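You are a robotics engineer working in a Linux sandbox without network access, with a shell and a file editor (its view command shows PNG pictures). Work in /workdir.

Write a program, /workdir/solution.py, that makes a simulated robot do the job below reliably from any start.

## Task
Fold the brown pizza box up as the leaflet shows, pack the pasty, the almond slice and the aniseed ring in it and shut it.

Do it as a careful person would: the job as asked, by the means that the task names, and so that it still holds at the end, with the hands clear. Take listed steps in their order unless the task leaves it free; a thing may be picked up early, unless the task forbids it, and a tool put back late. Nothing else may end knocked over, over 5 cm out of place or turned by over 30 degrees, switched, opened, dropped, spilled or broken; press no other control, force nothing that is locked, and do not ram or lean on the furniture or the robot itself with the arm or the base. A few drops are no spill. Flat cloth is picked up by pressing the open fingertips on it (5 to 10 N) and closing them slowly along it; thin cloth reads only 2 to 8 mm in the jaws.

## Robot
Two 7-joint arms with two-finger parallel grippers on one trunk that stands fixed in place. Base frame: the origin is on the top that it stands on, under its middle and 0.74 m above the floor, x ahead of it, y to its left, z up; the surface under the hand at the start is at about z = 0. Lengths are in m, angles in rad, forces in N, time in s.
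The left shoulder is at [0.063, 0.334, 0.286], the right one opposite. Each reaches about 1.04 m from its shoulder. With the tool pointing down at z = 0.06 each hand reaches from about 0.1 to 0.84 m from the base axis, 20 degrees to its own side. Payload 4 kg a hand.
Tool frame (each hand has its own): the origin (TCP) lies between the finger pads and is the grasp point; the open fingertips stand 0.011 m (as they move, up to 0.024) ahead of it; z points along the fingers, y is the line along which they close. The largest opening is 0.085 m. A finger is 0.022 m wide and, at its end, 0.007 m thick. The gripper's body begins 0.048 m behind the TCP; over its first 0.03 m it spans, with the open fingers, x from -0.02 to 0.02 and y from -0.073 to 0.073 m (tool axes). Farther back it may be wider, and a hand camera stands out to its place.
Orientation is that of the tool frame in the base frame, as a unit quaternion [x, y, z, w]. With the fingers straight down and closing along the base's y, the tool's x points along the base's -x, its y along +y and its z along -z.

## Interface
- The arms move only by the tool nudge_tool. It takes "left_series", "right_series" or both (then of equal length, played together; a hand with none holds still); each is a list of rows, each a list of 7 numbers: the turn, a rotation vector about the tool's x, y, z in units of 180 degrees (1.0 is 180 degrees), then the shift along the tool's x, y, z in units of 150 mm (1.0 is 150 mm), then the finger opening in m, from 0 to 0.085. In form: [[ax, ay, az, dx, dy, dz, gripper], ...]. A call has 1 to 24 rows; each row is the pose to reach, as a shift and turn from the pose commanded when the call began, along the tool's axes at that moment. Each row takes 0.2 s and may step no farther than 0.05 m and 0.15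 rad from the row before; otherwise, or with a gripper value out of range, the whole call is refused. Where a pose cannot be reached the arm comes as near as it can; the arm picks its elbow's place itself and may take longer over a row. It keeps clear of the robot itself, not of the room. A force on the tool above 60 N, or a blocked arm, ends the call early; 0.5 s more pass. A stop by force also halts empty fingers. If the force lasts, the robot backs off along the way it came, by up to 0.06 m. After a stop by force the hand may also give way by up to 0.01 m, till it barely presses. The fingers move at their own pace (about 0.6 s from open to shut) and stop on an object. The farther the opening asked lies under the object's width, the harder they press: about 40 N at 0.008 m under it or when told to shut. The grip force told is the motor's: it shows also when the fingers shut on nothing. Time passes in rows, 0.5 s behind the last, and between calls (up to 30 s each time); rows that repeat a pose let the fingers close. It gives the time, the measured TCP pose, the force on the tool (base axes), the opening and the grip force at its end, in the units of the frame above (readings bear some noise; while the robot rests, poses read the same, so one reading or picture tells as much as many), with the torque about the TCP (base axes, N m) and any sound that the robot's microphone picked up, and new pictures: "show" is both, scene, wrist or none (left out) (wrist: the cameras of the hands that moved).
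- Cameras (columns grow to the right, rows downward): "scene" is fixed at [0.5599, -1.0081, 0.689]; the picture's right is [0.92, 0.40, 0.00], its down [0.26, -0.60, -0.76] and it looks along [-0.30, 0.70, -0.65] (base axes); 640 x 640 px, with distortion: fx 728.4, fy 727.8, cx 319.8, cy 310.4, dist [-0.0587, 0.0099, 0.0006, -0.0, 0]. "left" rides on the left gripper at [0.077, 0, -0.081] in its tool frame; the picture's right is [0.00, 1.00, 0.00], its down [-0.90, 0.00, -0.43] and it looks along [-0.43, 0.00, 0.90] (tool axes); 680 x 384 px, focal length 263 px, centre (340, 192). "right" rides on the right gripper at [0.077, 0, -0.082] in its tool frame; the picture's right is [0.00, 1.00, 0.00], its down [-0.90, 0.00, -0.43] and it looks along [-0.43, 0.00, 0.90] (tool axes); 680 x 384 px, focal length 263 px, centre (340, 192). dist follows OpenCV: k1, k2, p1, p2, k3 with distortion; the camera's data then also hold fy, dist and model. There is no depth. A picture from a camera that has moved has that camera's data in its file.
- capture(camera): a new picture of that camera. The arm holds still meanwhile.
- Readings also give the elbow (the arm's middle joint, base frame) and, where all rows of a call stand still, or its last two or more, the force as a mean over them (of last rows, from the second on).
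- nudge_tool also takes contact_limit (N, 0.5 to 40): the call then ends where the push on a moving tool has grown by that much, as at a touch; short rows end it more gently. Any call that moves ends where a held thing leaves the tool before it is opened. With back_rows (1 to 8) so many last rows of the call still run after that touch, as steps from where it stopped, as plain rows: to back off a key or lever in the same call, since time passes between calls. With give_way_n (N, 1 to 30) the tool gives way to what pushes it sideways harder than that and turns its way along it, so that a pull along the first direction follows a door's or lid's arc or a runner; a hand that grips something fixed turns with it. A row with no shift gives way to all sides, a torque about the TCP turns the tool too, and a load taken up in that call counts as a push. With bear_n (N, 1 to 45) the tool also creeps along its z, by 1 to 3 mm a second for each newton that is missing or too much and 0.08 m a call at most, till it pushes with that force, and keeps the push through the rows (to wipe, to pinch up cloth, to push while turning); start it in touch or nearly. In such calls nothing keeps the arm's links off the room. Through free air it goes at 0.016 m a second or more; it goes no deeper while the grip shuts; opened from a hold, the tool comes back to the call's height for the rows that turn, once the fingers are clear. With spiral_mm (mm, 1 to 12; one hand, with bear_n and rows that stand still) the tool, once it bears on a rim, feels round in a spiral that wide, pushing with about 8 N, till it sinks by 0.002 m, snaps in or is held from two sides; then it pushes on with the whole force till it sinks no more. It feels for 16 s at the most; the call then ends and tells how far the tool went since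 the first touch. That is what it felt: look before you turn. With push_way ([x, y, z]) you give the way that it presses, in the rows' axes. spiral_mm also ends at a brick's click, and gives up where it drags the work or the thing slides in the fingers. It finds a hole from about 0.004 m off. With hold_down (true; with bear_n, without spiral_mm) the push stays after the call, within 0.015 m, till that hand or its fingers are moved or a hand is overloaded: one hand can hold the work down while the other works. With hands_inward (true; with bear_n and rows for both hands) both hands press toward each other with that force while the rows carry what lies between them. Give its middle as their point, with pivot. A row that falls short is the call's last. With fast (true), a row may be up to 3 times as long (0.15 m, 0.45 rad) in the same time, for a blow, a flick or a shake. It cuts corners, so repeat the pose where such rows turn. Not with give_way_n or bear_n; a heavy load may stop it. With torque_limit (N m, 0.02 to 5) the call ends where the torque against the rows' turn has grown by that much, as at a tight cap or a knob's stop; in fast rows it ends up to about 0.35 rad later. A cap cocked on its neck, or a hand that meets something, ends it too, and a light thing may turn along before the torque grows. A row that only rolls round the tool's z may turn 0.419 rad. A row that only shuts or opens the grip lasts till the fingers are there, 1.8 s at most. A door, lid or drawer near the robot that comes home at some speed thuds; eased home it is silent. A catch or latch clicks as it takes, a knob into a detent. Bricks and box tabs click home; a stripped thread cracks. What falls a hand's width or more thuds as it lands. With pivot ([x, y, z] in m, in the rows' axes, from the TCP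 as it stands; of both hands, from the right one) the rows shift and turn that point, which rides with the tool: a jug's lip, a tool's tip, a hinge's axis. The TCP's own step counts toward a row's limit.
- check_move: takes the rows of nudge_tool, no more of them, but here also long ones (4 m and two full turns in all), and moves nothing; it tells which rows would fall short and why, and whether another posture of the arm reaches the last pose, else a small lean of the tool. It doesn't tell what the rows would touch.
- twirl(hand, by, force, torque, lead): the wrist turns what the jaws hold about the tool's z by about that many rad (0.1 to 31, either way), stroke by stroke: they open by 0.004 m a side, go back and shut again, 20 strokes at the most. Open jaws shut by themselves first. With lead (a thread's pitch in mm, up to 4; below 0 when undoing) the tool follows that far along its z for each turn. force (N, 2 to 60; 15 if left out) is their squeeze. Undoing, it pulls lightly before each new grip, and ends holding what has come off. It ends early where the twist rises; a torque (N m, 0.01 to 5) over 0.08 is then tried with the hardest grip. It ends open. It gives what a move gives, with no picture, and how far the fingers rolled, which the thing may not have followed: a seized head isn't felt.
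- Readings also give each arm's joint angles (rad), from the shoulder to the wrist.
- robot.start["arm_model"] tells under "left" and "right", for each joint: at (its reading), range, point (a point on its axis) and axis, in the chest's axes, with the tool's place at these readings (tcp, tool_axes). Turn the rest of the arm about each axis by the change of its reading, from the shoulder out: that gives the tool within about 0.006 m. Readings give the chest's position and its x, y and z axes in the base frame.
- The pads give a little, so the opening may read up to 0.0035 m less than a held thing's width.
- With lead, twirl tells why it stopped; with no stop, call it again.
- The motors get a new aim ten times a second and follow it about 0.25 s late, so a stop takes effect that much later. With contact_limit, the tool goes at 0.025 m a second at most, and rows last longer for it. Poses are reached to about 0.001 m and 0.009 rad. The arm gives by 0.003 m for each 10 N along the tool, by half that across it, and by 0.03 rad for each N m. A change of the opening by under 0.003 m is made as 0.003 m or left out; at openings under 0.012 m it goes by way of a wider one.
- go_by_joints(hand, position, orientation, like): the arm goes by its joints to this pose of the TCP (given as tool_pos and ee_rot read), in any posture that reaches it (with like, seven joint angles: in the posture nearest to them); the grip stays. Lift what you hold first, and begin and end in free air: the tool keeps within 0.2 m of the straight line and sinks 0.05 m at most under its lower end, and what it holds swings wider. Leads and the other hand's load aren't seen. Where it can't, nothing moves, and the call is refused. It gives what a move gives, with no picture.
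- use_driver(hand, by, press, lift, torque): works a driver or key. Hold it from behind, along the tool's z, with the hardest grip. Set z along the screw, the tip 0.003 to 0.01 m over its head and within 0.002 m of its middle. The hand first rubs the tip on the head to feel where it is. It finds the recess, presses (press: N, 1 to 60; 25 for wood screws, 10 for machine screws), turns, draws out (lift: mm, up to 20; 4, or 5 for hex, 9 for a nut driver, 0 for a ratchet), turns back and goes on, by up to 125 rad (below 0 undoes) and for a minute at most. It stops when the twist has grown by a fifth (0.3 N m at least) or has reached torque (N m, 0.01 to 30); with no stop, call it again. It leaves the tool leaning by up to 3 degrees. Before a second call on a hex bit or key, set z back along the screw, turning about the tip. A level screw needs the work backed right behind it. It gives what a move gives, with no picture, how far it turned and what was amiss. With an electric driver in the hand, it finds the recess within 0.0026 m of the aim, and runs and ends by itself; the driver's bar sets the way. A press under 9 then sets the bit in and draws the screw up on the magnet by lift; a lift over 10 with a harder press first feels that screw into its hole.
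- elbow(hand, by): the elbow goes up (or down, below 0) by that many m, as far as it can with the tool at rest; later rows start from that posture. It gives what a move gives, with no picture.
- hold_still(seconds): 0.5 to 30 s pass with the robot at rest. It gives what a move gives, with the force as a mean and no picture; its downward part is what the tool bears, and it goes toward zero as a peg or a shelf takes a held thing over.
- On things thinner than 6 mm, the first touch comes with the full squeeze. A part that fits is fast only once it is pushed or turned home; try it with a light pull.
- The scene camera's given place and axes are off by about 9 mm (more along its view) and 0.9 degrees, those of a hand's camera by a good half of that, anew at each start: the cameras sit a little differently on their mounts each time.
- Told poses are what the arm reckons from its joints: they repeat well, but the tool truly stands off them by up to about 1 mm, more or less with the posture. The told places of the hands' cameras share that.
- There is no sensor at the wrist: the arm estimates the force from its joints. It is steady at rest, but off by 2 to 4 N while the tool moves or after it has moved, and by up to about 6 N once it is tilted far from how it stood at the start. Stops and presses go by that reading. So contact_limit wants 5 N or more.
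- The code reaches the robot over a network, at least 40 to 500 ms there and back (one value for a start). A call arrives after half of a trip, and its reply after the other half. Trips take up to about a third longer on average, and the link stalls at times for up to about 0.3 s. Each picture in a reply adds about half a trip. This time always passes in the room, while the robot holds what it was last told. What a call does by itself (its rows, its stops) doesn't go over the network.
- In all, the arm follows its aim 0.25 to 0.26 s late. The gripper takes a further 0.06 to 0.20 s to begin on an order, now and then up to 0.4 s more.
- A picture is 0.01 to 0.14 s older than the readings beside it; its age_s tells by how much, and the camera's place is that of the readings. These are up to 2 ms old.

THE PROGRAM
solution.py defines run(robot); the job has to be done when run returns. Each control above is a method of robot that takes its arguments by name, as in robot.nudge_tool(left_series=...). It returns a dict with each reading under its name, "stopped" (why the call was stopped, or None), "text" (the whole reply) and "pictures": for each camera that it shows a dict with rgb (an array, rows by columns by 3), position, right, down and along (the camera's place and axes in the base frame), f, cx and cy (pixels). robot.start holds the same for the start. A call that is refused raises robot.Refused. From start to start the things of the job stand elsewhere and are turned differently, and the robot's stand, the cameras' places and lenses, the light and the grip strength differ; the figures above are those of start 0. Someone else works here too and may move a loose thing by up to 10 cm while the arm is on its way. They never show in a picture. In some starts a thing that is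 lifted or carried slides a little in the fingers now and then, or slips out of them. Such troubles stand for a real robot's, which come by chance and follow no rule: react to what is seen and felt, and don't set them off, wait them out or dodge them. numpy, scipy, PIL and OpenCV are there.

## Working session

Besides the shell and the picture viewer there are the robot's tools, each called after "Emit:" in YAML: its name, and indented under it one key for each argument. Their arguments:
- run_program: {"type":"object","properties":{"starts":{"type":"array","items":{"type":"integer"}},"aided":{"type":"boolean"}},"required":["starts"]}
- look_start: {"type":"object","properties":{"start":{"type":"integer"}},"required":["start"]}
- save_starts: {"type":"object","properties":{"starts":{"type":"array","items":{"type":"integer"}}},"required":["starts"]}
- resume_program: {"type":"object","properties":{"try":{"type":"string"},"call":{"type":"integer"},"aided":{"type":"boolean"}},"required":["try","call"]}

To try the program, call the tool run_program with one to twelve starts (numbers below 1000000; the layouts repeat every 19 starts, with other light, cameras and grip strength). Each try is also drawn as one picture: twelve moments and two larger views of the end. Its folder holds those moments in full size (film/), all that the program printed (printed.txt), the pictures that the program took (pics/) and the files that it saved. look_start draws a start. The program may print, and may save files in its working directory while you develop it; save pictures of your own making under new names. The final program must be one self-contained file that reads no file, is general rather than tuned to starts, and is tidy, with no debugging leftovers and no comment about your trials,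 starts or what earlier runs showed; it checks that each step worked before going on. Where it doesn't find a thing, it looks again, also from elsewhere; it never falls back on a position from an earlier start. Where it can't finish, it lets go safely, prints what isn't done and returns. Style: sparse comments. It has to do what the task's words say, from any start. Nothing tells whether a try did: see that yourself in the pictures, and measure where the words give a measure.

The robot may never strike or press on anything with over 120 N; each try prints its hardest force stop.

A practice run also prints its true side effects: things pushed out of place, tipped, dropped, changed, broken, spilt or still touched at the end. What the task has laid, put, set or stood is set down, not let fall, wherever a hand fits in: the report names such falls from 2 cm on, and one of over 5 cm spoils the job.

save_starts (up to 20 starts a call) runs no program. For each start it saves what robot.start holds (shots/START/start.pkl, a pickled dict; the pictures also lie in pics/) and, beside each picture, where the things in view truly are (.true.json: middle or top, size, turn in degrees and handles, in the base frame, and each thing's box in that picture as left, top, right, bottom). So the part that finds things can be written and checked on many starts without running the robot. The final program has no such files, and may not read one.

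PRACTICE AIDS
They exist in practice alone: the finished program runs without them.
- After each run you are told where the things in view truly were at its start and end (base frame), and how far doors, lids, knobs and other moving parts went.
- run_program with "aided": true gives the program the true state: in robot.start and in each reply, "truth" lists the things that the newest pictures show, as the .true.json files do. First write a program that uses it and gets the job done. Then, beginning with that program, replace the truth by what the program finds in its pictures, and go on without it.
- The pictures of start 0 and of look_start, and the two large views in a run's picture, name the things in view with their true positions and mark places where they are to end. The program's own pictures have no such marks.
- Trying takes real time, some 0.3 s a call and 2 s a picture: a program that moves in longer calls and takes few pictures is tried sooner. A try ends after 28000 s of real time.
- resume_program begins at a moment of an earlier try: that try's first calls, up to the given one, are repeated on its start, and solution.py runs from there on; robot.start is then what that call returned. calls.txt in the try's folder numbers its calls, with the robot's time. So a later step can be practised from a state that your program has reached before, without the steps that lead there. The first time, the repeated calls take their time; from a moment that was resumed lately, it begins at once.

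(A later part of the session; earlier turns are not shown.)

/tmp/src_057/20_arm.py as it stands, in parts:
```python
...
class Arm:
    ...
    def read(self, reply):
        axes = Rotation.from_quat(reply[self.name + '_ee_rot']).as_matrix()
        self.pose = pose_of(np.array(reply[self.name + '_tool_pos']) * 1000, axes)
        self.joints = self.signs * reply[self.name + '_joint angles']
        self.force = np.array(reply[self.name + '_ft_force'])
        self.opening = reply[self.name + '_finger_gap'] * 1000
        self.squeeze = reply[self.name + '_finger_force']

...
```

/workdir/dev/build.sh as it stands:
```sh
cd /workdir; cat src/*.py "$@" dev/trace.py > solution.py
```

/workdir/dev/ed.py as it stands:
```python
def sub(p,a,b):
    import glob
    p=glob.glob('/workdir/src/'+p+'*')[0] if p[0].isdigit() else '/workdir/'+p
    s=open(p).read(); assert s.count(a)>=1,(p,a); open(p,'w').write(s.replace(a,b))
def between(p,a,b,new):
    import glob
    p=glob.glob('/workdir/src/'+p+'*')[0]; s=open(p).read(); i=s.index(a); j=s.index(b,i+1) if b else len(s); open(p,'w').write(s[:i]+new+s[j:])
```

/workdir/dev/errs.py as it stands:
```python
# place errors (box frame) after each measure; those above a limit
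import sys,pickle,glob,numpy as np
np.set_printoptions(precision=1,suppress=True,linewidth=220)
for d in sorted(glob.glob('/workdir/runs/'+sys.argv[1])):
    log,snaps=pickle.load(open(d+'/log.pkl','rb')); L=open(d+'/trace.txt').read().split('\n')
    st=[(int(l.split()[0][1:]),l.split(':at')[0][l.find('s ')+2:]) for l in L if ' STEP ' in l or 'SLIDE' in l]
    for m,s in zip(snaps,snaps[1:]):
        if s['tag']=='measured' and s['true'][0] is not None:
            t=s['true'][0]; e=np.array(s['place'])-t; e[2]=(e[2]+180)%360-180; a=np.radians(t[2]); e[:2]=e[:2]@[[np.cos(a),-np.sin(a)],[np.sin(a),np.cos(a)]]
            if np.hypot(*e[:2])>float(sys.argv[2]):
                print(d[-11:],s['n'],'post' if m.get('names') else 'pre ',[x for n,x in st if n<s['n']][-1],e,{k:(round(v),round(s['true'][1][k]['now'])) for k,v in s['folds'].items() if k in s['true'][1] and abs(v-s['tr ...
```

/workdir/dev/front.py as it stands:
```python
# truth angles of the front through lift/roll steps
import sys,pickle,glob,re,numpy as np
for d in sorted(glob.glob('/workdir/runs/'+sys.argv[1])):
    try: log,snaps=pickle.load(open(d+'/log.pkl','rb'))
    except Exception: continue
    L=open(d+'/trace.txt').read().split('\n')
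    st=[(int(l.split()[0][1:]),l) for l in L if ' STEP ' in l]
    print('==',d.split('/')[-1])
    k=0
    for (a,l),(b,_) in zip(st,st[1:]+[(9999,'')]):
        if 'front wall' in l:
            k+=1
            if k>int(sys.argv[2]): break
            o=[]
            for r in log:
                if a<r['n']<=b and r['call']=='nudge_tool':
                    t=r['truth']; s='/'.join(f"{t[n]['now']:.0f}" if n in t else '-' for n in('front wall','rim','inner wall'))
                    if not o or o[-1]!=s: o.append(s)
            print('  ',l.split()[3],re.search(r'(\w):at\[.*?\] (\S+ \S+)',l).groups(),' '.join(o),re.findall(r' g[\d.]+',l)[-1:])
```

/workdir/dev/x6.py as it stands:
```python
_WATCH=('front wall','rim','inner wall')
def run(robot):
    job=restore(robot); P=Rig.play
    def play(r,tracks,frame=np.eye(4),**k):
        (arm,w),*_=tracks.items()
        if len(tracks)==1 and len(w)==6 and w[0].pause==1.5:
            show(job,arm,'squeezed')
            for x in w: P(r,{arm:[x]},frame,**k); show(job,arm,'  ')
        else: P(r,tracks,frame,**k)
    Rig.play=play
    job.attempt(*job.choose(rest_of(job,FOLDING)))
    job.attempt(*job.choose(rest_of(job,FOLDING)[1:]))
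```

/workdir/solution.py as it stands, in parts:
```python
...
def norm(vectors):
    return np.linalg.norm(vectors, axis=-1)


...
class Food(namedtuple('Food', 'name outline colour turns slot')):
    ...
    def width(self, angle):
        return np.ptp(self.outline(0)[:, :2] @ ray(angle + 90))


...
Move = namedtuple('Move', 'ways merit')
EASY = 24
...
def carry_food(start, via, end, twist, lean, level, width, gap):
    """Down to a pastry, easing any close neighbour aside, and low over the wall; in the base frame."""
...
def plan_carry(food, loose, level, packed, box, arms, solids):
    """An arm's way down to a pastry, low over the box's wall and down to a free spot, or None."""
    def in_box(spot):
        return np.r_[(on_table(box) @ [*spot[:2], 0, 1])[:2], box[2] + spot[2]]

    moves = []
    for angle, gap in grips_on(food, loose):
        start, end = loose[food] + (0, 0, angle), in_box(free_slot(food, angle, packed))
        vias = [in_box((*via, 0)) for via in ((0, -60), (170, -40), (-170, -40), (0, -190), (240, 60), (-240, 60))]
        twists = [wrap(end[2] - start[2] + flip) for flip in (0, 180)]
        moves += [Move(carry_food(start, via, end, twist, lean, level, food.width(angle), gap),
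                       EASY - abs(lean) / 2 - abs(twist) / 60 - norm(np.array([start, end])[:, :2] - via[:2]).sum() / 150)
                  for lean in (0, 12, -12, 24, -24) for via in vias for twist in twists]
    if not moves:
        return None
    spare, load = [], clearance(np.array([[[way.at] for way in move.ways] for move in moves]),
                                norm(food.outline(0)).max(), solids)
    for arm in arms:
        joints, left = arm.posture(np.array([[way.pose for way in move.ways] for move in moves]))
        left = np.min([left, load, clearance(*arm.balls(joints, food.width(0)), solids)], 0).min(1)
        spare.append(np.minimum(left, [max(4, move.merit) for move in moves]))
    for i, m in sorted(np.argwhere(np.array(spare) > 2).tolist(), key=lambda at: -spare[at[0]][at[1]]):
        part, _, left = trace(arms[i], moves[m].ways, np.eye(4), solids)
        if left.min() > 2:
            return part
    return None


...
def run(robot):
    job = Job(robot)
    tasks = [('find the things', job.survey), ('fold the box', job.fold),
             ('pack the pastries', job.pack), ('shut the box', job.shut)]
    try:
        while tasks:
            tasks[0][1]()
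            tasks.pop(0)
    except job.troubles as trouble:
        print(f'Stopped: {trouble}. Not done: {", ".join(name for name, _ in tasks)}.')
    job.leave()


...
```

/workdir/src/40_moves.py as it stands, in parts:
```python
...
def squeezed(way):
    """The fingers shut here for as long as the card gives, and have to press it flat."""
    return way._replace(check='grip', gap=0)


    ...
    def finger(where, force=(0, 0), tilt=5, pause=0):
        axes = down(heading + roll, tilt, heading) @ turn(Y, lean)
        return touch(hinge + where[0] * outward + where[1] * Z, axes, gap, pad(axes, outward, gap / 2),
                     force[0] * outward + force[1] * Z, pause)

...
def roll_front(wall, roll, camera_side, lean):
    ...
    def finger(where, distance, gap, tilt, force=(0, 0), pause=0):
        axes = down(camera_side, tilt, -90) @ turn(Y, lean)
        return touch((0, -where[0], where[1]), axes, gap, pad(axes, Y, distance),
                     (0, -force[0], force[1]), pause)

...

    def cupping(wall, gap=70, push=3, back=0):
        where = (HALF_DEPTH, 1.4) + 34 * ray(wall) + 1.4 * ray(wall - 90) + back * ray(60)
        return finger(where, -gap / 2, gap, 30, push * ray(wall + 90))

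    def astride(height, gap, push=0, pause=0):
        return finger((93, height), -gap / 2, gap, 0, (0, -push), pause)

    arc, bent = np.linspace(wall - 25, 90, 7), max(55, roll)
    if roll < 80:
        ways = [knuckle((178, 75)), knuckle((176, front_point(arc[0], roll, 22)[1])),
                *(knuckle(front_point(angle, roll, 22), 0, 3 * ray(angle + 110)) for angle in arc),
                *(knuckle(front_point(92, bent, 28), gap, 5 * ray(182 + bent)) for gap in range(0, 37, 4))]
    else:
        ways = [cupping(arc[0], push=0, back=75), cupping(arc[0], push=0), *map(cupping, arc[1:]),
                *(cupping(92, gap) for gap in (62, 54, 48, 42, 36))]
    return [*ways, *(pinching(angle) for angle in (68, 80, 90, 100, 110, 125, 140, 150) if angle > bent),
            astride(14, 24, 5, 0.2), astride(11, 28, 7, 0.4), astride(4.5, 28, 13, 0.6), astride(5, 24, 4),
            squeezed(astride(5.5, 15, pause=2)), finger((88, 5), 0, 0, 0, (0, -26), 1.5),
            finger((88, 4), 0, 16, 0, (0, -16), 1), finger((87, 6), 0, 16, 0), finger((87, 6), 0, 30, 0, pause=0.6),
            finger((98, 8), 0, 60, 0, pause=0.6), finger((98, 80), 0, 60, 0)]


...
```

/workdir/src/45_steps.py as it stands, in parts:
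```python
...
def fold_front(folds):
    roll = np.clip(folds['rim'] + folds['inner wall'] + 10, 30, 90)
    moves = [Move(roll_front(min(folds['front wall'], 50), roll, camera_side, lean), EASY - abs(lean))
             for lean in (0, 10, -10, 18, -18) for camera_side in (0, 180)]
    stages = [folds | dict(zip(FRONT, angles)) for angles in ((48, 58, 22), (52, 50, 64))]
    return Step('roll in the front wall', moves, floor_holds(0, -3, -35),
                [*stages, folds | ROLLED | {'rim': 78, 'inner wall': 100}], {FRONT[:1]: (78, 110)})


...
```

Emit:
resume_program:
  try: "057_start30"
  call: 276
  aided: true

```text
start 30: the program ran to its end; ended at 596 s after 28 calls; force stops 0; side effects: none; picture: runs/058_start30/film.png
truly, at the start (base frame, m): brown pizza box middle [0.263, -0.429, 0.002], turned 18.0 degrees; pasty middle [0.459, -0.672, 0.023], turned -24.0 degrees; brown pizza box inside top [0.263, -0.427, 0.003], turned 18.0 degrees; almond slice middle [0.492, -0.596, 0.023], turned -24.0 degrees; aniseed ring middle [0.526, -0.518, 0.022], turned -24.0 degrees; baking board middle [0.492, -0.596, 0.006], turned -24.0 degrees; brown pizza box right front ear middle [0.397, -0.503, 0.002], turned to 0.0 degrees (shut 90.0, open 0.0); brown pizza box inner wall middle [0.31, -0.576, 0.002], turned to 0.0 degrees (shut 90.0, open 0.0); brown pizza box wall top middle [0.303, -0.556, 0.002], turned to 0.0 degrees (shut 90.0, open 0.0); brown pizza box front wall middle [0.297, -0.534, 0.002], turned to -0.0 degrees (shut 90.0, open 0.0); brown pizza box right lid wing middle [0.289, -0.191, 0.002], turned to 0.0 degrees (shut 90.0, open 0.0); brown pizza box right side middle [0.364, -0.397, 0.002], turned to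 0.0 degrees (shut 90.0, open 0.0); brown pizza box leaflet middle [0.573, -0.255, 0.133], turned -39.0 degrees; brown pizza box left front ear middle [0.196, -0.567, 0.002], turned to 0.0 degrees (shut 90.0, open 0.0); brown pizza box lid flap middle [0.168, -0.126, 0.002], turned to 0.0 degrees (shut 90.0, open 0.0); brown pizza box right back ear middle [0.331, -0.292, 0.002], turned to 0.0 degrees (shut 90.0, open 0.0)
truly, at the end (base frame, m): brown pizza box middle [0.254, -0.417, 0.002], turned 77.0 degrees; pasty middle [0.459, -0.672, 0.023], turned -24.0 degrees; brown pizza box inside top [0.252, -0.417, 0.003], turned 77.0 degrees; almond slice middle [0.492, -0.596, 0.023], turned -24.0 degrees; aniseed ring middle [0.526, -0.518, 0.022], turned -24.0 degrees; brown pizza box right side middle [0.273, -0.333, 0.021], turned to 90.6 degrees (shut 90.0, open 0.0); brown pizza box right back ear middle [0.181, -0.334, 0.02], turned to 84.7 degrees (shut 90.0, open 0.0); brown pizza box inner wall middle [0.348, -0.439, 0.044], turned to 67.4 degrees (shut 90.0, open 0.0); brown pizza box right front ear middle [0.355, -0.376, 0.02], turned to 87.2 degrees (shut 90.0, open 0.0); brown pizza box left back ear middle [0.152, -0.46, 0.02], turned to 86.0 degrees (shut 90.0, open 0.0); brown pizza box wall top middle [0.366, -0.443, 0.035], turned to 43.4 degrees (shut 90.0, open 0.0); brown pizza box back wall middle [0.146, -0.392, 0.002], turned to 0.2 degrees (shut 90.0, open 0.0); brown pizza box left side middle [0.235, -0.501, 0.021], turned to 90.7 degrees (shut 90.0, open 0.0); brown pizza box front wall middle [0.355, -0.44, 0.017], turned to 52.1 degrees (shut 90.0, open 0.0); brown pizza box left front ear middle [0.327, -0.498, 0.02], turned to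 87.3 degrees (shut 90.0, open 0.0); brown pizza box right lid wing middle [0.062, -0.274, 0.002], turned to 0.0 degrees (shut 90.0, open 0.0)
truly, parts that move: brown pizza box right front ear turns from 90 (shut) to 0 (open) degrees: 0 at the start, -68 to 143.2 on the way, 87.2 at the end; brown pizza box inner wall turns from 90 (shut) to 0 (open) degrees: 0 at the start, 0 to 115.3 on the way, 67.4 at the end; brown pizza box wall top turns from 90 (shut) to 0 (open) degrees: 0 at the start, 0 to 76.3 on the way, 43.4 at the end; brown pizza box front wall turns from 90 (shut) to 0 (open) degrees: -0 at the start, -0 to 90.7 on the way, 52.1 at the end; brown pizza box right lid wing turns from 90 (shut) to 0 (open) degrees: 0 at the start, 0 to 0 on the way, 0 at the end; brown pizza box right side turns from 90 (shut) to 0 (open) degrees: 0 at the start, 0 to 157.4 on the way, 90.6 at the end; brown pizza box left front ear turns from 90 (shut) to 0 (open) degrees: 0 at the start, -68.4 to 145.6 on the way, 87.3 at the end; brown pizza box lid flap turns from 90 (shut) to 0 (open) degrees: 0 at the start, 0 to 0 on the way, 0 at the end
```

```bash
cd /workdir; cut -c1-220 runs/058_start30/trace.txt | head -30
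```

```text
#276 0s RESUME
#276 0s STEP roll in the front wall r:at[   0. -161.] tilt15@-90 cam180 l:at[22. 25.] tilt38@30 cam-150 g9.2 g9.2
#289 574s squeezed [  0.6 -82.5   3. ] F [ 0.5  4.1 -3.8] g9.2/43 iw=115 wt=65 fw=90
#290 576s    [  0.5 -82.6   2.7] F [-0.5  8.8 20.9] g9.2/44 iw=114 wt=66 fw=90
#291 578s    [  0.5 -86.4   2.3] F [ 1.1  3.8 11.5] g15.9/1 iw=113 wt=67 fw=90
#292 579s    [  0.1 -85.4   4.8] F [ 0.3  4.6 -2.8] g15.9/1 iw=112 wt=67 fw=90
#293 580s    [ -0.2 -86.3   6.7] F [ 0.6  4.  -2.1] g30.3/0 iw=102 wt=66 fw=89
#294 582s    [ -0.1 -97.2   8.6] F [-1.4  3.6 -1.3] g60.7/2 iw=96 wt=64 fw=88
#295 583s    [  0.6 -98.   81. ] F [ 2.  -0.1 -3.1] g60.3/0 iw=67 wt=43 fw=52
#299 585s     False [ 255.2 -416.6   77. ] err[0.9 0.7 0. ] fw=56(52) wt=77(43) iw=100(67)
#299 585s   look right 400
#304 596s     False [ 255.8 -417.6   77. ] err[ 1.5 -0.3  0. ] fw=52 wt=56(43) iw=54(67)
#304 596s   EXC in attempt Failed('could not roll in the front wall')
#304 596s Traceback (most recent call last):
  File "solution.py", line 1996, in run
    try: _run(spy)
         ~~~~^^^^^
  File "solution.py", line 1902, in run
    job.attempt(*job.choose(rest_of(job,FOLDING)))
    ~~~~~~~~~~~^^^^^^^^^^^^^^^^^^^^^^^^^^^^^^^^^^^
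  File "solution.py", line 1941, in g
    try: r=f(job,*a,**k)
           ~^^^^^^^^^^^^
  File "solution.py", line 1743, in attempt
    raise Failed('could not ' + step.name)
<run_path>.Failed: could not roll in the front wall
```

```bash
cd /workdir; python - <<'E'
exec(open('/workdir/dev/ed.py').read())
sub('40',"""            squeezed(astride(5.5, 15, pause=2)), finger((88, 5), 0, 0, 0, (0, -26), 1.5),
            finger((88, 4), 0, 16, 0, (0, -16), 1), finger((87, 6), 0, 16, 0), finger((87, 6), 0, 30, 0, pause=0.6),
            finger((98, 8), 0, 60, 0, pause=0.6), finger((98, 80), 0, 60, 0)]
""","""            squeezed(astride(5, 15, pause=2)), rubbing(5, 17), rubbing(15, 17), rubbing(15, 5), rubbing(10, 5, 12),
            rubbing(5, 5, 18), rubbing(5, 17, 6), rubbing(6, 30),
            finger((98, 8), 0, 60, 0, pause=0.6), finger((98, 80), 0, 60, 0)]
""")
sub('40',"""    arc, bent = np.linspace""","""    def rubbing(height, gap, push=0):
        return finger((88.5, height), 0, gap, 0, (0, -push), 1)

    arc, bent = np.linspace""")
E
sed -i 's/len(w)==6 and w\[0\].pause==1.5/len(w)==9 and w[0].pause==1/' dev/x6.py
OMP_NUM_THREADS=1 timeout 100 python dev/resume.py 057_start30 276 dev/x6.py
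```

```text
(no output)
```

Emit:
resume_program:
  try: "057_start30"
  call: 276
  aided: true

```text
start 30: the program ran to its end; ended at 602 s after 31 calls; force stops 0; side effects: none; picture: runs/059_start30/film.png
truly, at the start (base frame, m): brown pizza box middle [0.263, -0.429, 0.002], turned 18.0 degrees; pasty middle [0.459, -0.672, 0.023], turned -24.0 degrees; brown pizza box inside top [0.263, -0.427, 0.003], turned 18.0 degrees; almond slice middle [0.492, -0.596, 0.023], turned -24.0 degrees; aniseed ring middle [0.526, -0.518, 0.022], turned -24.0 degrees; baking board middle [0.492, -0.596, 0.006], turned -24.0 degrees; brown pizza box right front ear middle [0.397, -0.503, 0.002], turned to 0.0 degrees (shut 90.0, open 0.0); brown pizza box inner wall middle [0.31, -0.576, 0.002], turned to 0.0 degrees (shut 90.0, open 0.0); brown pizza box wall top middle [0.303, -0.556, 0.002], turned to 0.0 degrees (shut 90.0, open 0.0); brown pizza box front wall middle [0.297, -0.534, 0.002], turned to -0.0 degrees (shut 90.0, open 0.0); brown pizza box right lid wing middle [0.289, -0.191, 0.002], turned to 0.0 degrees (shut 90.0, open 0.0); brown pizza box right side middle [0.364, -0.397, 0.002], turned to 0.0 degrees (shut 90.0, open 0.0); brown pizza box leaflet middle [0.573, -0.255, 0.133], turned -39.0 degrees; brown pizza box left front ear middle [0.196, -0.567, 0.002], turned to 0.0 degrees (shut 90.0, open 0.0); brown pizza box lid flap middle [0.168, -0.126, 0.002], turned to 0.0 degrees (shut 90.0, open 0.0); brown pizza box right back ear middle [0.331, -0.292, 0.002], turned to 0.0 degrees (shut 90.0, open 0.0)
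truly, at the end (base frame, m): brown pizza box middle [0.258, -0.419, 0.002], turned 77.0 degrees; pasty middle [0.459, -0.672, 0.023], turned -24.0 degrees; brown pizza box inside top [0.256, -0.418, 0.003], turned 77.0 degrees; almond slice middle [0.492, -0.596, 0.023], turned -24.0 degrees; aniseed ring middle [0.526, -0.518, 0.022], turned -24.0 degrees; brown pizza box right side middle [0.277, -0.335, 0.021], turned to 90.8 degrees (shut 90.0, open 0.0); brown pizza box right back ear middle [0.184, -0.336, 0.02], turned to 84.7 degrees (shut 90.0, open 0.0); brown pizza box inner wall middle [0.353, -0.441, 0.046], turned to 68.1 degrees (shut 90.0, open 0.0); brown pizza box right front ear middle [0.359, -0.378, 0.02], turned to 87.4 degrees (shut 90.0, open 0.0); brown pizza box left back ear middle [0.156, -0.461, 0.02], turned to 86.0 degrees (shut 90.0, open 0.0); brown pizza box wall top middle [0.37, -0.445, 0.035], turned to 36.0 degrees (shut 90.0, open 0.0); brown pizza box back wall middle [0.15, -0.394, 0.002], turned to 0.2 degrees (shut 90.0, open 0.0); brown pizza box left side middle [0.238, -0.503, 0.021], turned to 90.9 degrees (shut 90.0, open 0.0); brown pizza box front wall middle [0.358, -0.442, 0.017], turned to 52.3 degrees (shut 90.0, open 0.0); brown pizza box left front ear middle [0.33, -0.5, 0.02], turned to 87.5 degrees (shut 90.0, open 0.0); brown pizza box right lid wing middle [0.066, -0.276, 0.002], turned to 0.0 degrees (shut 90.0, open 0.0)
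truly, parts that move: brown pizza box right front ear turns from 90 (shut) to 0 (open) degrees: 0 at the start, 0 to 89.9 on the way, 87.4 at the end; brown pizza box inner wall turns from 90 (shut) to 0 (open) degrees: 0 at the start, 0 to 119.4 on the way, 68.1 at the end; brown pizza box wall top turns from 90 (shut) to 0 (open) degrees: 0 at the start, 0 to 69.2 on the way, 36 at the end; brown pizza box front wall turns from 90 (shut) to 0 (open) degrees: -0 at the start, -0 to 90.6 on the way, 52.3 at the end; brown pizza box right lid wing turns from 90 (shut) to 0 (open) degrees: 0 at the start, 0 to 0 on the way, 0 at the end; brown pizza box right side turns from 90 (shut) to 0 (open) degrees: 0 at the start, 0 to 90.9 on the way, 90.8 at the end; brown pizza box left front ear turns from 90 (shut) to 0 (open) degrees: 0 at the start, 0 to 89.9 on the way, 87.5 at the end; brown pizza box lid flap turns from 90 (shut) to 0 (open) degrees: 0 at the start, 0 to 0 on the way, 0 at the end
```

```bash
cd /workdir; cut -c1-220 runs/059_start30/trace.txt | head -22
```

```text
#276 0s RESUME
#276 0s STEP roll in the front wall r:at[   0. -161.] tilt9@-90 cam180 l:at[22. 25.] tilt38@30 cam-150
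#287 567s   ! stopped in row 24 (right hand): the held thing left the tool; the commanded pose is now the measured one g9.2 g9.2
#289 574s squeezed [ -0.1 -85.3   2.8] F [  1.8   1.8 -11. ] g9.2/42 iw=119 wt=60 fw=91
#290 576s    [ -0.2 -88.3   5.2] F [ 1.2  2.8 -2.5] g17.0/1 iw=116 wt=61 fw=90
#291 578s    [ -0.2 -86.8  14.3] F [ 2.6  4.  -4.1] g17.0/2 iw=114 wt=59 fw=90
#292 580s    [ -0.1 -85.5  13.9] F [ 1.5  5.8 -2.6] g9.2/30 iw=119 wt=61 fw=91
#293 581s    [ -0.1 -85.6  13.7] F [ 0.9  8.5 19.3] g9.2/30 iw=118 wt=62 fw=90
#294 583s    [ -0.2 -85.9   7.4] F [ 1.8  8.3 21. ] g9.2/21 iw=111 wt=69 fw=90
#295 585s    [ -0.1 -87.8   2.9] F [ 2.8  2.4 -0.7] g17.8/0 iw=108 wt=68 fw=90
#296 586s    [  0.1 -88.4   5.6] F [ 0.2  2.5 -2.3] g30.7/1 iw=103 wt=62 fw=88
#297 588s    [  0.  -98.3   8.3] F [-0.3  2.7 -0.8] g59.9/1 iw=98 wt=59 fw=87
#298 589s    [ -0.3 -98.2  80.2] F [ 1.7 -0.6 -2. ] g59.9/0 iw=68 wt=36 fw=52
#302 591s     False [ 258.5 -417.8   76.9] err[ 1.   0.7 -0.1] fw=54 wt=79(36) iw=100(68)
#302 591s   look right 400
#307 602s     False [ 259.4 -418.9   77. ] err[ 1.9 -0.4 -0. ] fw=51(52) wt=55(36) iw=49(68)
#307 602s   EXC in attempt Failed('could not roll in the front wall')
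#307 602s Traceback (most recent call last):
  File "solution.py", line 1999, in run
    try: _run(spy)
         ~~~~^^^^^
  File "solution.py", line 1905, in run
```

```bash
cd /workdir; OMP_NUM_THREADS=1 timeout 100 python dev/resume.py 057_start30 167 dev/x6.py
```

```text
(no output)
```

Emit:
resume_program:
  try: "057_start30"
  call: 167
  aided: true

```text
start 30: the program ran to its end; ended at 410 s after 43 calls; force stops 0; side effects: none; picture: runs/060_start30/film.png
truly, at the start (base frame, m): brown pizza box middle [0.263, -0.429, 0.002], turned 18.0 degrees; pasty middle [0.459, -0.672, 0.023], turned -24.0 degrees; brown pizza box inside top [0.263, -0.427, 0.003], turned 18.0 degrees; almond slice middle [0.492, -0.596, 0.023], turned -24.0 degrees; aniseed ring middle [0.526, -0.518, 0.022], turned -24.0 degrees; baking board middle [0.492, -0.596, 0.006], turned -24.0 degrees; brown pizza box right front ear middle [0.397, -0.503, 0.002], turned to 0.0 degrees (shut 90.0, open 0.0); brown pizza box inner wall middle [0.31, -0.576, 0.002], turned to 0.0 degrees (shut 90.0, open 0.0); brown pizza box wall top middle [0.303, -0.556, 0.002], turned to 0.0 degrees (shut 90.0, open 0.0); brown pizza box front wall middle [0.297, -0.534, 0.002], turned to -0.0 degrees (shut 90.0, open 0.0); brown pizza box right lid wing middle [0.289, -0.191, 0.002], turned to 0.0 degrees (shut 90.0, open 0.0); brown pizza box right side middle [0.364, -0.397, 0.002], turned to 0.0 degrees (shut 90.0, open 0.0); brown pizza box leaflet middle [0.573, -0.255, 0.133], turned -39.0 degrees; brown pizza box left front ear middle [0.196, -0.567, 0.002], turned to 0.0 degrees (shut 90.0, open 0.0); brown pizza box lid flap middle [0.168, -0.126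, 0.002], turned to 0.0 degrees (shut 90.0, open 0.0); brown pizza box right back ear middle [0.331, -0.292, 0.002], turned to 0.0 degrees (shut 90.0, open 0.0)
truly, at the end (base frame, m): brown pizza box middle [0.248, -0.415, 0.002], turned 76.0 degrees; pasty middle [0.459, -0.672, 0.023], turned -24.0 degrees; brown pizza box inside top [0.246, -0.415, 0.003], turned 76.0 degrees; almond slice middle [0.492, -0.596, 0.023], turned -24.0 degrees; aniseed ring middle [0.526, -0.518, 0.022], turned -24.0 degrees; brown pizza box wall top middle [0.334, -0.436, 0.039], turned to 92.3 degrees (shut 90.0, open 0.0); brown pizza box right side middle [0.268, -0.331, 0.021], turned to 90.2 degrees (shut 90.0, open 0.0); brown pizza box front wall middle [0.337, -0.437, 0.021], turned to 89.2 degrees (shut 90.0, open 0.0); brown pizza box inner wall middle [0.33, -0.435, 0.021], turned to 86.6 degrees (shut 90.0, open 0.0); brown pizza box right back ear middle [0.175, -0.331, 0.02], turned to 84.8 degrees (shut 90.0, open 0.0); brown pizza box back wall middle [0.14, -0.389, 0.002], turned to 0.2 degrees (shut 90.0, open 0.0); brown pizza box left back ear middle [0.145, -0.457, 0.02], turned to 86.1 degrees (shut 90.0, open 0.0); brown pizza box left side middle [0.227, -0.5, 0.021], turned to 90.0 degrees (shut 90.0, open 0.0); brown pizza box lid middle [0.037, -0.365, 0.002], turned to -0.2 degrees (shut 90.0, open 0.0); brown pizza box right lid wing middle [0.057, -0.27, 0.002], turned to 0.0 degrees (shut 90.0, open 0.0); brown pizza box left lid wing middle [0.012, -0.458, 0.002], turned to 0.1 degrees (shut 90.0, open 0.0)
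truly, parts that move: brown pizza box right front ear turns from 90 (shut) to 0 (open) degrees: 0 at the start, -68 to 143.2 on the way, 89.5 at the end; brown pizza box inner wall turns from 90 (shut) to 0 (open) degrees: 0 at the start, 0 to 108.6 on the way, 86.6 at the end; brown pizza box wall top turns from 90 (shut) to 0 (open) degrees: 0 at the start, 0 to 92.3 on the way, 92.3 at the end; brown pizza box front wall turns from 90 (shut) to 0 (open) degrees: -0 at the start, -0 to 90.7 on the way, 89.2 at the end; brown pizza box right lid wing turns from 90 (shut) to 0 (open) degrees: 0 at the start, 0 to 0 on the way, 0 at the end; brown pizza box right side turns from 90 (shut) to 0 (open) degrees: 0 at the start, 0 to 157.4 on the way, 90.2 at the end; brown pizza box left front ear turns from 90 (shut) to 0 (open) degrees: 0 at the start, -68.4 to 145.6 on the way, 89.5 at the end; brown pizza box lid flap turns from 90 (shut) to 0 (open) degrees: 0 at the start, 0 to 0 on the way, 0 at the end
```

```bash
cd /workdir; cut -c1-220 runs/060_start30/trace.txt | head -22
```

```text
#167 0s RESUME
#167 0s STEP roll in the front wall r:at[   0. -178.] tilt15@-90 cam0 l:at[22. 25.] tilt38@30 cam-150 g9.2 g9.2
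#181 372s squeezed [ -0.2 -87.4   4.3] F [ 1.7 -0.4 -7.7] g9.2/24 iw=108 wt=72 fw=90
#182 374s    [  0.2 -88.7   5. ] F [ 0.6  1.2 -2.9] g17.0/0 iw=105 wt=74 fw=90
#183 376s    [  0.1 -88.6  14.9] F [ 1.3  0.1 -2.9] g17.0/0 iw=104 wt=74 fw=90
#184 378s    [  0.2 -87.5  14.9] F [ 0.6  2.6 -2.9] g9.2/30 iw=105 wt=75 fw=90
#185 379s    [  0.2 -87.6  14.7] F [ 2.5  3.9 19.8] g9.2/30 iw=103 wt=77 fw=90
#186 381s   ! heard: click, click
#186 381s    [  0.5 -88.    8.5] F [ 0.7  4.5 24.2] g9.2/24 iw=99 wt=82 fw=90
#187 383s    [  0.4 -87.6   2.7] F [ 0.4 -0.1 -1.9] g17.0/0 iw=98 wt=81 fw=89
#188 385s    [  0.1 -88.4   6.4] F [ 0.6 -0.1 -2.5] g30.3/0 iw=98 wt=81 fw=89
#189 386s    [  0.1 -97.6   8.2] F [ 0.7 -0.3 -0.9] g60.3/0 iw=98 wt=81 fw=89
#190 387s    [  0.4 -98.1  80.7] F [-0.5 -0.3 -1.3] g60.3/0 iw=98 wt=81 fw=89
#194 390s     True [ 249.6 -416.    76.3] err[ 1.9 -0.7 -0. ] fw=92(89)
#194 390s STEP click the tabs home r:at[  0. -86.] tilt0@-180 cam0 l:at[22. 25.] tilt38@30 cam-150
#210 410s     True [ 248.9 -415.8   76.3] err[ 1.2 -0.3 -0.1] 
```

```bash
cd /workdir; python - <<'E'
exec(open('/workdir/dev/ed.py').read())
sub('45',"{'rim': 78, 'inner wall': 100}","{'rim': 81, 'inner wall': 98}")
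E
cat src/20_arm.py; sed -n '60,140p' src/30_box.py; awk 'length>120{print FILENAME": "FNR": "length}' src/*.py
```

```text
# ---------------------------------------------------------------- arms

UPPER_ARM, FOREARM, HAND = 420.8, 314.3, 309.5
CAMERA = np.array([77, 0, -81.5])
JOINT_SIGNS = {'left': (-1, 1, 1, 1, 1, 1, 1), 'right': (1, 1, -1, 1, -1, 1, -1)}
JOINT_GIVE = np.array([0.8, 1, 1.2, 0.8, 2, 2.8, 2]) / 1000  # rad for each N m
LONGEST_LEAD = 32.5  # an arm that lags its aim by much more counts as blocked


class Arm:
    """One arm's kinematics and what it was last told."""

    def __init__(self, name, start):
        points = (np.array(start['arm_model'][name]['point']) + start['chest position']) * 1000
        self.name = name
        self.shoulder = np.array([*points[0, :2], points[1, 2]])
        self.signs = np.array(JOINT_SIGNS[name])
        self.read(start)
        self.aim, self.gap = self.pose, min(self.opening, 85)
        heading = np.degrees(np.arctan2(*(self.pose[:2, 3] - self.shoulder[:2])[::-1]))
        self.rests = self.posture(np.array([
            pose_of((*self.shoulder[:2] + out * ray(heading + aside), height), down(heading + aside))
            for aside in (0, 20, -20, 40, -40, 65, -65, 90, -90) for out, height in ((330, 370), (240, 480))]))[0]

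    def read(self, reply):
        axes = Rotation.from_quat(reply[self.name + '_ee_rot']).as_matrix()
        self.pose = pose_of(np.array(reply[self.name + '_tool_pos']) * 1000, axes)
        self.joints = self.signs * reply[self.name + '_joint angles']
        self.force = np.array(reply[self.name + '_ft_force'])
        self.opening = reply[self.name + '_finger_gap'] * 1000
        self.squeeze = reply[self.name + '_finger_force']

    def links(self, joints):
        """Elbow, wrist, tool pose and joint axes."""
        frames, frame = [], np.eye(3)
        for i in range(7):
            frame = frame @ turn((Z, Y)[i % 2], np.degrees(joints[..., i]))
            frames.append(frame)
        elbow = self.shoulder + UPPER_ARM * frames[1][..., 2]
        wrist = elbow + FOREARM * frames[3][..., 2]
        tool = pose_of(wrist + HAND * frame[..., 2], frame * [-1, -1, 1])
        return elbow, wrist, tool, [f[..., 2 - i % 2] for i, f in enumerate(frames)]

    def posture(self, pose, like=None):
        """Elbow-up joints for a pose, and the room that they leave."""
        wrist = pose[..., :3, 3] - HAND * pose[..., :3, 2] - self.shoulder
        span = norm(wrist)
        heading = np.arctan2(wrist[..., 1], wrist[..., 0])
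        bend = np.arccos(np.clip((span ** 2 - UPPER_ARM ** 2 - FOREARM ** 2)
                                 / (2 * UPPER_ARM * FOREARM), -1, 1))
        lift = (np.arctan2(norm(wrist[..., :2]), wrist[..., 2])
                - np.arctan2(FOREARM * np.sin(bend), UPPER_ARM + FOREARM * np.cos(bend)))
        forearm = turn(Z, np.degrees(heading)) @ turn(Y, np.degrees(lift + bend))
        rest = np.swapaxes(forearm, -1, -2) @ (pose[..., :3, :3] * [-1, -1, 1])
        swing = wrap(np.arctan2(rest[..., 1, 2], rest[..., 0, 2]), np.pi / 2)
        twist = np.arctan2(rest[..., 1, 0] - rest[..., 0, 1], rest[..., 0, 0] + rest[..., 1, 1])
        if like is None:
            flip = abs(wrap(twist - swing, np.pi)) > np.pi - abs(swing)
            swing = wrap(swing + np.pi * flip, np.pi)
            roll = wrap(twist - swing, np.pi)
        else:
            swing = like[..., 4] + wrap(swing - like[..., 4], np.pi / 2)
            roll = like[..., 6] + wrap(twist - swing - like[..., 6], np.pi)
        nod = np.arctan2(rest[..., 0, 2] * np.cos(swing) + rest[..., 1, 2] * np.sin(swing),
                         rest[..., 2, 2])
        joints = np.stack([heading, lift, 0 * lift, bend, swing, nod, roll], -1)
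        return joints, np.minimum(joint_room(joints), 150 * (1.7 - np.sign(self.shoulder[1]) * heading))

    def jacobian(self, joints):
        """The tool's pose and its motion by joint, in m and rad."""
        elbow, wrist, tool, axes = self.links(joints)
        levers = (tool[:3, 3] - [self.shoulder, self.shoulder, elbow, elbow, wrist, wrist, wrist]) / 1000
        return tool, np.hstack([np.cross(axes, levers), axes]).T

    def follow(self, joints, poses):
        """The joints that the arm takes on its way through some poses."""
        passed = []
        for pose in poses:
            for _ in range(30):
                tool, jacobian = self.jacobian(joints)
                miss = np.r_[(pose - tool)[:3, 3] / 1000,
                             Rotation.from_matrix(pose[:3, :3] @ tool[:3, :3].T).as_rotvec()]
                change = jacobian.T @ np.linalg.solve(jacobian @ jacobian.T + 1e-4 * np.eye(6), miss)
                joints = joints + change / max(1, norm(change) / 0.1)
                if norm(change) < 0.03:
                    break
            passed.append(joints)
        return np.array(passed)

    def loaded(self, pose, force, at):
        """The pose to ask for so that the springy arm stands at pose and pushes at a point."""
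        jacobian, along = self.jacobian(self.joints)[1], pose[:3, 2]
        wrench = np.r_[force, np.cross(at - pose[:3, 3], force) / 1000]
        give = jacobian @ (JOINT_GIVE * (jacobian.T @ wrench))
        flange = 0.004 * (wrench[3:] + np.cross(0.14 * along, force))
        shift = 1000 * give[:3] + 0.28 * along * (along @ force) + np.cross(flange, 140 * along)
        part = LONGEST_LEAD / max(LONGEST_LEAD, norm(shift))
        twist = Rotation.from_rotvec(part * (give[3:] + 0.0116 * wrench[3:] + flange))
        return pose_of(pose[:3, 3] + part * shift, twist.as_matrix() @ pose[:3, :3])

    def balls(self, joints, gap):
        """Centres and radii of balls that cover the arm and its hand."""
        elbow, wrist, tool, _ = self.links(joints)
        centres, radii = hand_balls(tool, gap)
        limbs = ([elbow + (wrist - elbow) * part for part in (0, 0.2, 0.4, 0.6, 0.8)]
                 + [elbow + (self.shoulder - elbow) * part for part in (0.15, 0.3, 0.45, 0.6)])
        return (np.concatenate([centres, np.stack(limbs, -2)], -2),
                np.r_[radii, 68, [59] * 8])

    @property
    def solids(self):
        centres, radii = self.balls(self.joints, self.opening)
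        centres = carried(self.pose @ np.linalg.inv(self.links(self.joints)[2]), centres)
        return [Solid(pose_of(centre, self.pose[:3, :3]), (0, 0, 0), radius) for centre, radius in zip(centres, radii)]


def joint_room(joints):
    """Roughly how many mm the tool can go before a joint reaches its end."""
    ends = np.array([2.95, 2.1, 2.95, 2.52, 2.95, 1.97, 2.95])
    room = ((ends - abs(joints)) * [150, 300, 150, 310, 150, 200, 150]).min(-1)
    return np.minimum(room, 90 * (joints[..., 3] * abs(joints[..., 3]) - 0.07))


def hand_balls(tool, gap):
    balls = [(0, 0, 68, 20), (0, 0, 104, 40), (-36, 0, 101, 25), (81, 0, 98, 22),
             (0, 0, 150, 42), (0, 0, 200, 40), (0, 0, 255, 44), (0, 0, HAND, 56)]
    for s in (-1, 1):
        balls += [(0, s * gap / 2, 12 - tip_length(gap), 12), (0, s * gap / 2, 8, 13),
                  (0, s * (16 + 0.45 * gap), 30, 15), (0, s * (32 + 0.25 * gap), 47, 16),
                  (0, s * (42 + 0.12 * gap), 68, 21), (50, s * 22, 150, 30)]
    balls = np.array(balls)
    return carried(tool, balls[:, :3] * [1, 1, -1]), balls[:, 3]


Solid = namedtuple('Solid', 'pose half radius', defaults=[0])
ROBOT_BODY = [
    *(Solid(pose_of((60, y, 150), np.eye(3)), (0, 0, 150), 54) for y in (-330, 330)),
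    *(Solid(pose_of((60, y, 286), np.eye(3)), (0, 0, 0), 70) for y in (-330, 330)),
    Solid(pose_of((0, 0, 25), np.eye(3)), (0, 0, 25), 49),
    Solid(pose_of((-25, 0, 80), np.eye(3)), (92, 30, 22)),
    Solid(pose_of((-90, 0, 430), turn(Y, -14.5)), (0, 0, 360), 20)]


def clearance(centres, radii, solids):
    """The least distance between balls and rounded boxes."""
    least = np.full(centres.shape[:-2], np.inf)
    for solid in solids:
        outside = abs((centres - solid.pose[:3, 3]) @ solid.pose[:3, :3]) - solid.half
        distance = norm(np.maximum(outside, 0)) + np.minimum(outside.max(-1), 0)
        least = np.minimum(least, (distance - solid.radius - radii).min(-1, initial=np.inf))
    return least


def apart(balls, others):
    distance = norm(balls[0][..., :, None, :] - others[0][..., None, :, :])
    return (distance - balls[1][:, None] - others[1]).min((-1, -2))


def box_solids(folds):
    solids = []
    for name, pose in panel_poses(folds).items():
        corners = prism(PANELS[name].outline, CARD)
        low, high = corners.min(0), corners.max(0)
        solids.append(Solid(pose @ pose_of((low + high) / 2, np.eye(3)), (high - low) / 2))
    return solids


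def box_edges(folds):
    """Points along the edges of all panels."""
    points = []
    for corners in box_corners(folds).values():
        ring = corners[len(corners) // 2:]
        for a, b in zip(ring, np.roll(ring, 1, 0)):
            points += list(np.linspace(a, b, int(norm(b - a) / 25) + 1, endpoint=False))
    return np.array(points)


def solid_corners(solid, margin=8):
    ways = np.array([way for way in itertools.product((-1, 0, 1), repeat=3) if any(way)])
    corners = np.unique(ways[abs(ways).all(1)] * solid.half, axis=0)
    return carried(solid.pose, np.vstack(corners[:, None] + (solid.radius + margin) * ways / norm(ways)[:, None]))


def board_solid(place):
    """The board with what lies on it."""
    return Solid(shifted(on_table(place), 17 * Z), (57.5, 130, 17))


def leaflet_solid(place):
    """The leaning leaflet and the space behind it."""
    face = on_table(place) @ pose_of((0, -96, 0), turn(X, -27))
    return Solid(face @ pose_of((0, 100, 148), np.eye(3)), (210, 100, 150))


def rectangle(x, y, z, spacing):
    """Points round a rectangle with these half lengths."""
    ring = np.array([(x, y, z), (-x, y, z), (-x, -y, z), (x, -y, z)], float)
    return np.vstack([np.linspace(a, b, int(norm(b - a) / spacing) + 1, endpoint=False)
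                      for a, b in zip(ring, np.roll(ring, 1, 0))])


def pasty_outline(margin):
    arc = ray(np.linspace(10, 170, 15)).T * (42 + margin, 37 + margin) - (0, 18.5)
    return np.c_[np.vstack([arc, np.linspace((-38, -18.5 - margin), (38, -18.5 - margin), 11)]), np.full(26, 7)]


def slice_outline(margin):
    return rectangle(35 + margin, 19 + margin, 22, 9)


def ring_outline(margin):
    return np.c_[(26 + margin) * ray(np.arange(0, 360, 15)).T, np.full(24, 11)]


def crust(warmth, light):
    return np.interp(warmth, [0.24, 0.31], [0, 1]) * np.interp(warmth * light, [18, 40], [0, 1])


def icing(warmth, light):
    return np.interp(abs(warmth - 0.02), [0.07, 0.14], [1, 0]) * np.interp(light, [80, 140], [0, 1])


class Food(namedtuple('Food', 'name outline colour turns slot')):
    """A pastry, with the turns at which it can be gripped and its own spot in the box."""

    def width(self, angle):
        return np.ptp(self.outline(0)[:, :2] @ ray(angle + 90))


FOODS = [Food('pasty', pasty_outline, crust, (0, 180), (0, 42)),
         Food('almond slice', slice_outline, icing, (0, 90, 180, 270), (-35, -33)),
         Food('aniseed ring', ring_outline, crust, range(0, 360, 45), (39, -29))]


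src/50_plan.py: 269: 122
```

```bash
cd /workdir; python - <<'E'
exec(open('/workdir/dev/ed.py').read())
sub('50',"""        moves += [Move(carry_food(start, via, end, twist, lean, level, food.width(angle), gap),
                       EASY - abs(lean) / 2 - abs(twist) / 60 - norm(np.array([start, end])[:, :2] - via[:2]).sum() / 150)
                  for lean in (0, 12, -12, 24, -24) for via in vias for twist in twists]
""","""        for lean, via, twist in itertools.product((0, 12, -12, 24, -24), vias, twists):
            length = norm(via[:2] - start[:2]) + norm(end[:2] - via[:2])
            moves.append(Move(carry_food(start, via, end, twist, lean, level, food.width(angle), gap),
                              EASY - abs(lean) / 2 - abs(twist) / 60 - length / 150))
""")
sub('80',"""    except job.troubles as trouble:
        print(""","""    except Exception as trouble:
        print(""")
E
awk 'length>120{print FILENAME": "FNR": "length}' src/*.py; cat src/*.py > /tmp/final.py; python -m pyflakes /tmp/final.py 2>&1 | head; grep -n "match_box" dev/*.py | cut -c1-120; sh dev/build.sh; python -m py_compile solution.py && echo ok
```

```text
python3.13: No module named pyflakes
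dev/mr.py:13:        views=allv[:n]; ok=match_box(views,place0,folds0,changed,room); place,folds,doubt=LAST[0]
ok
```

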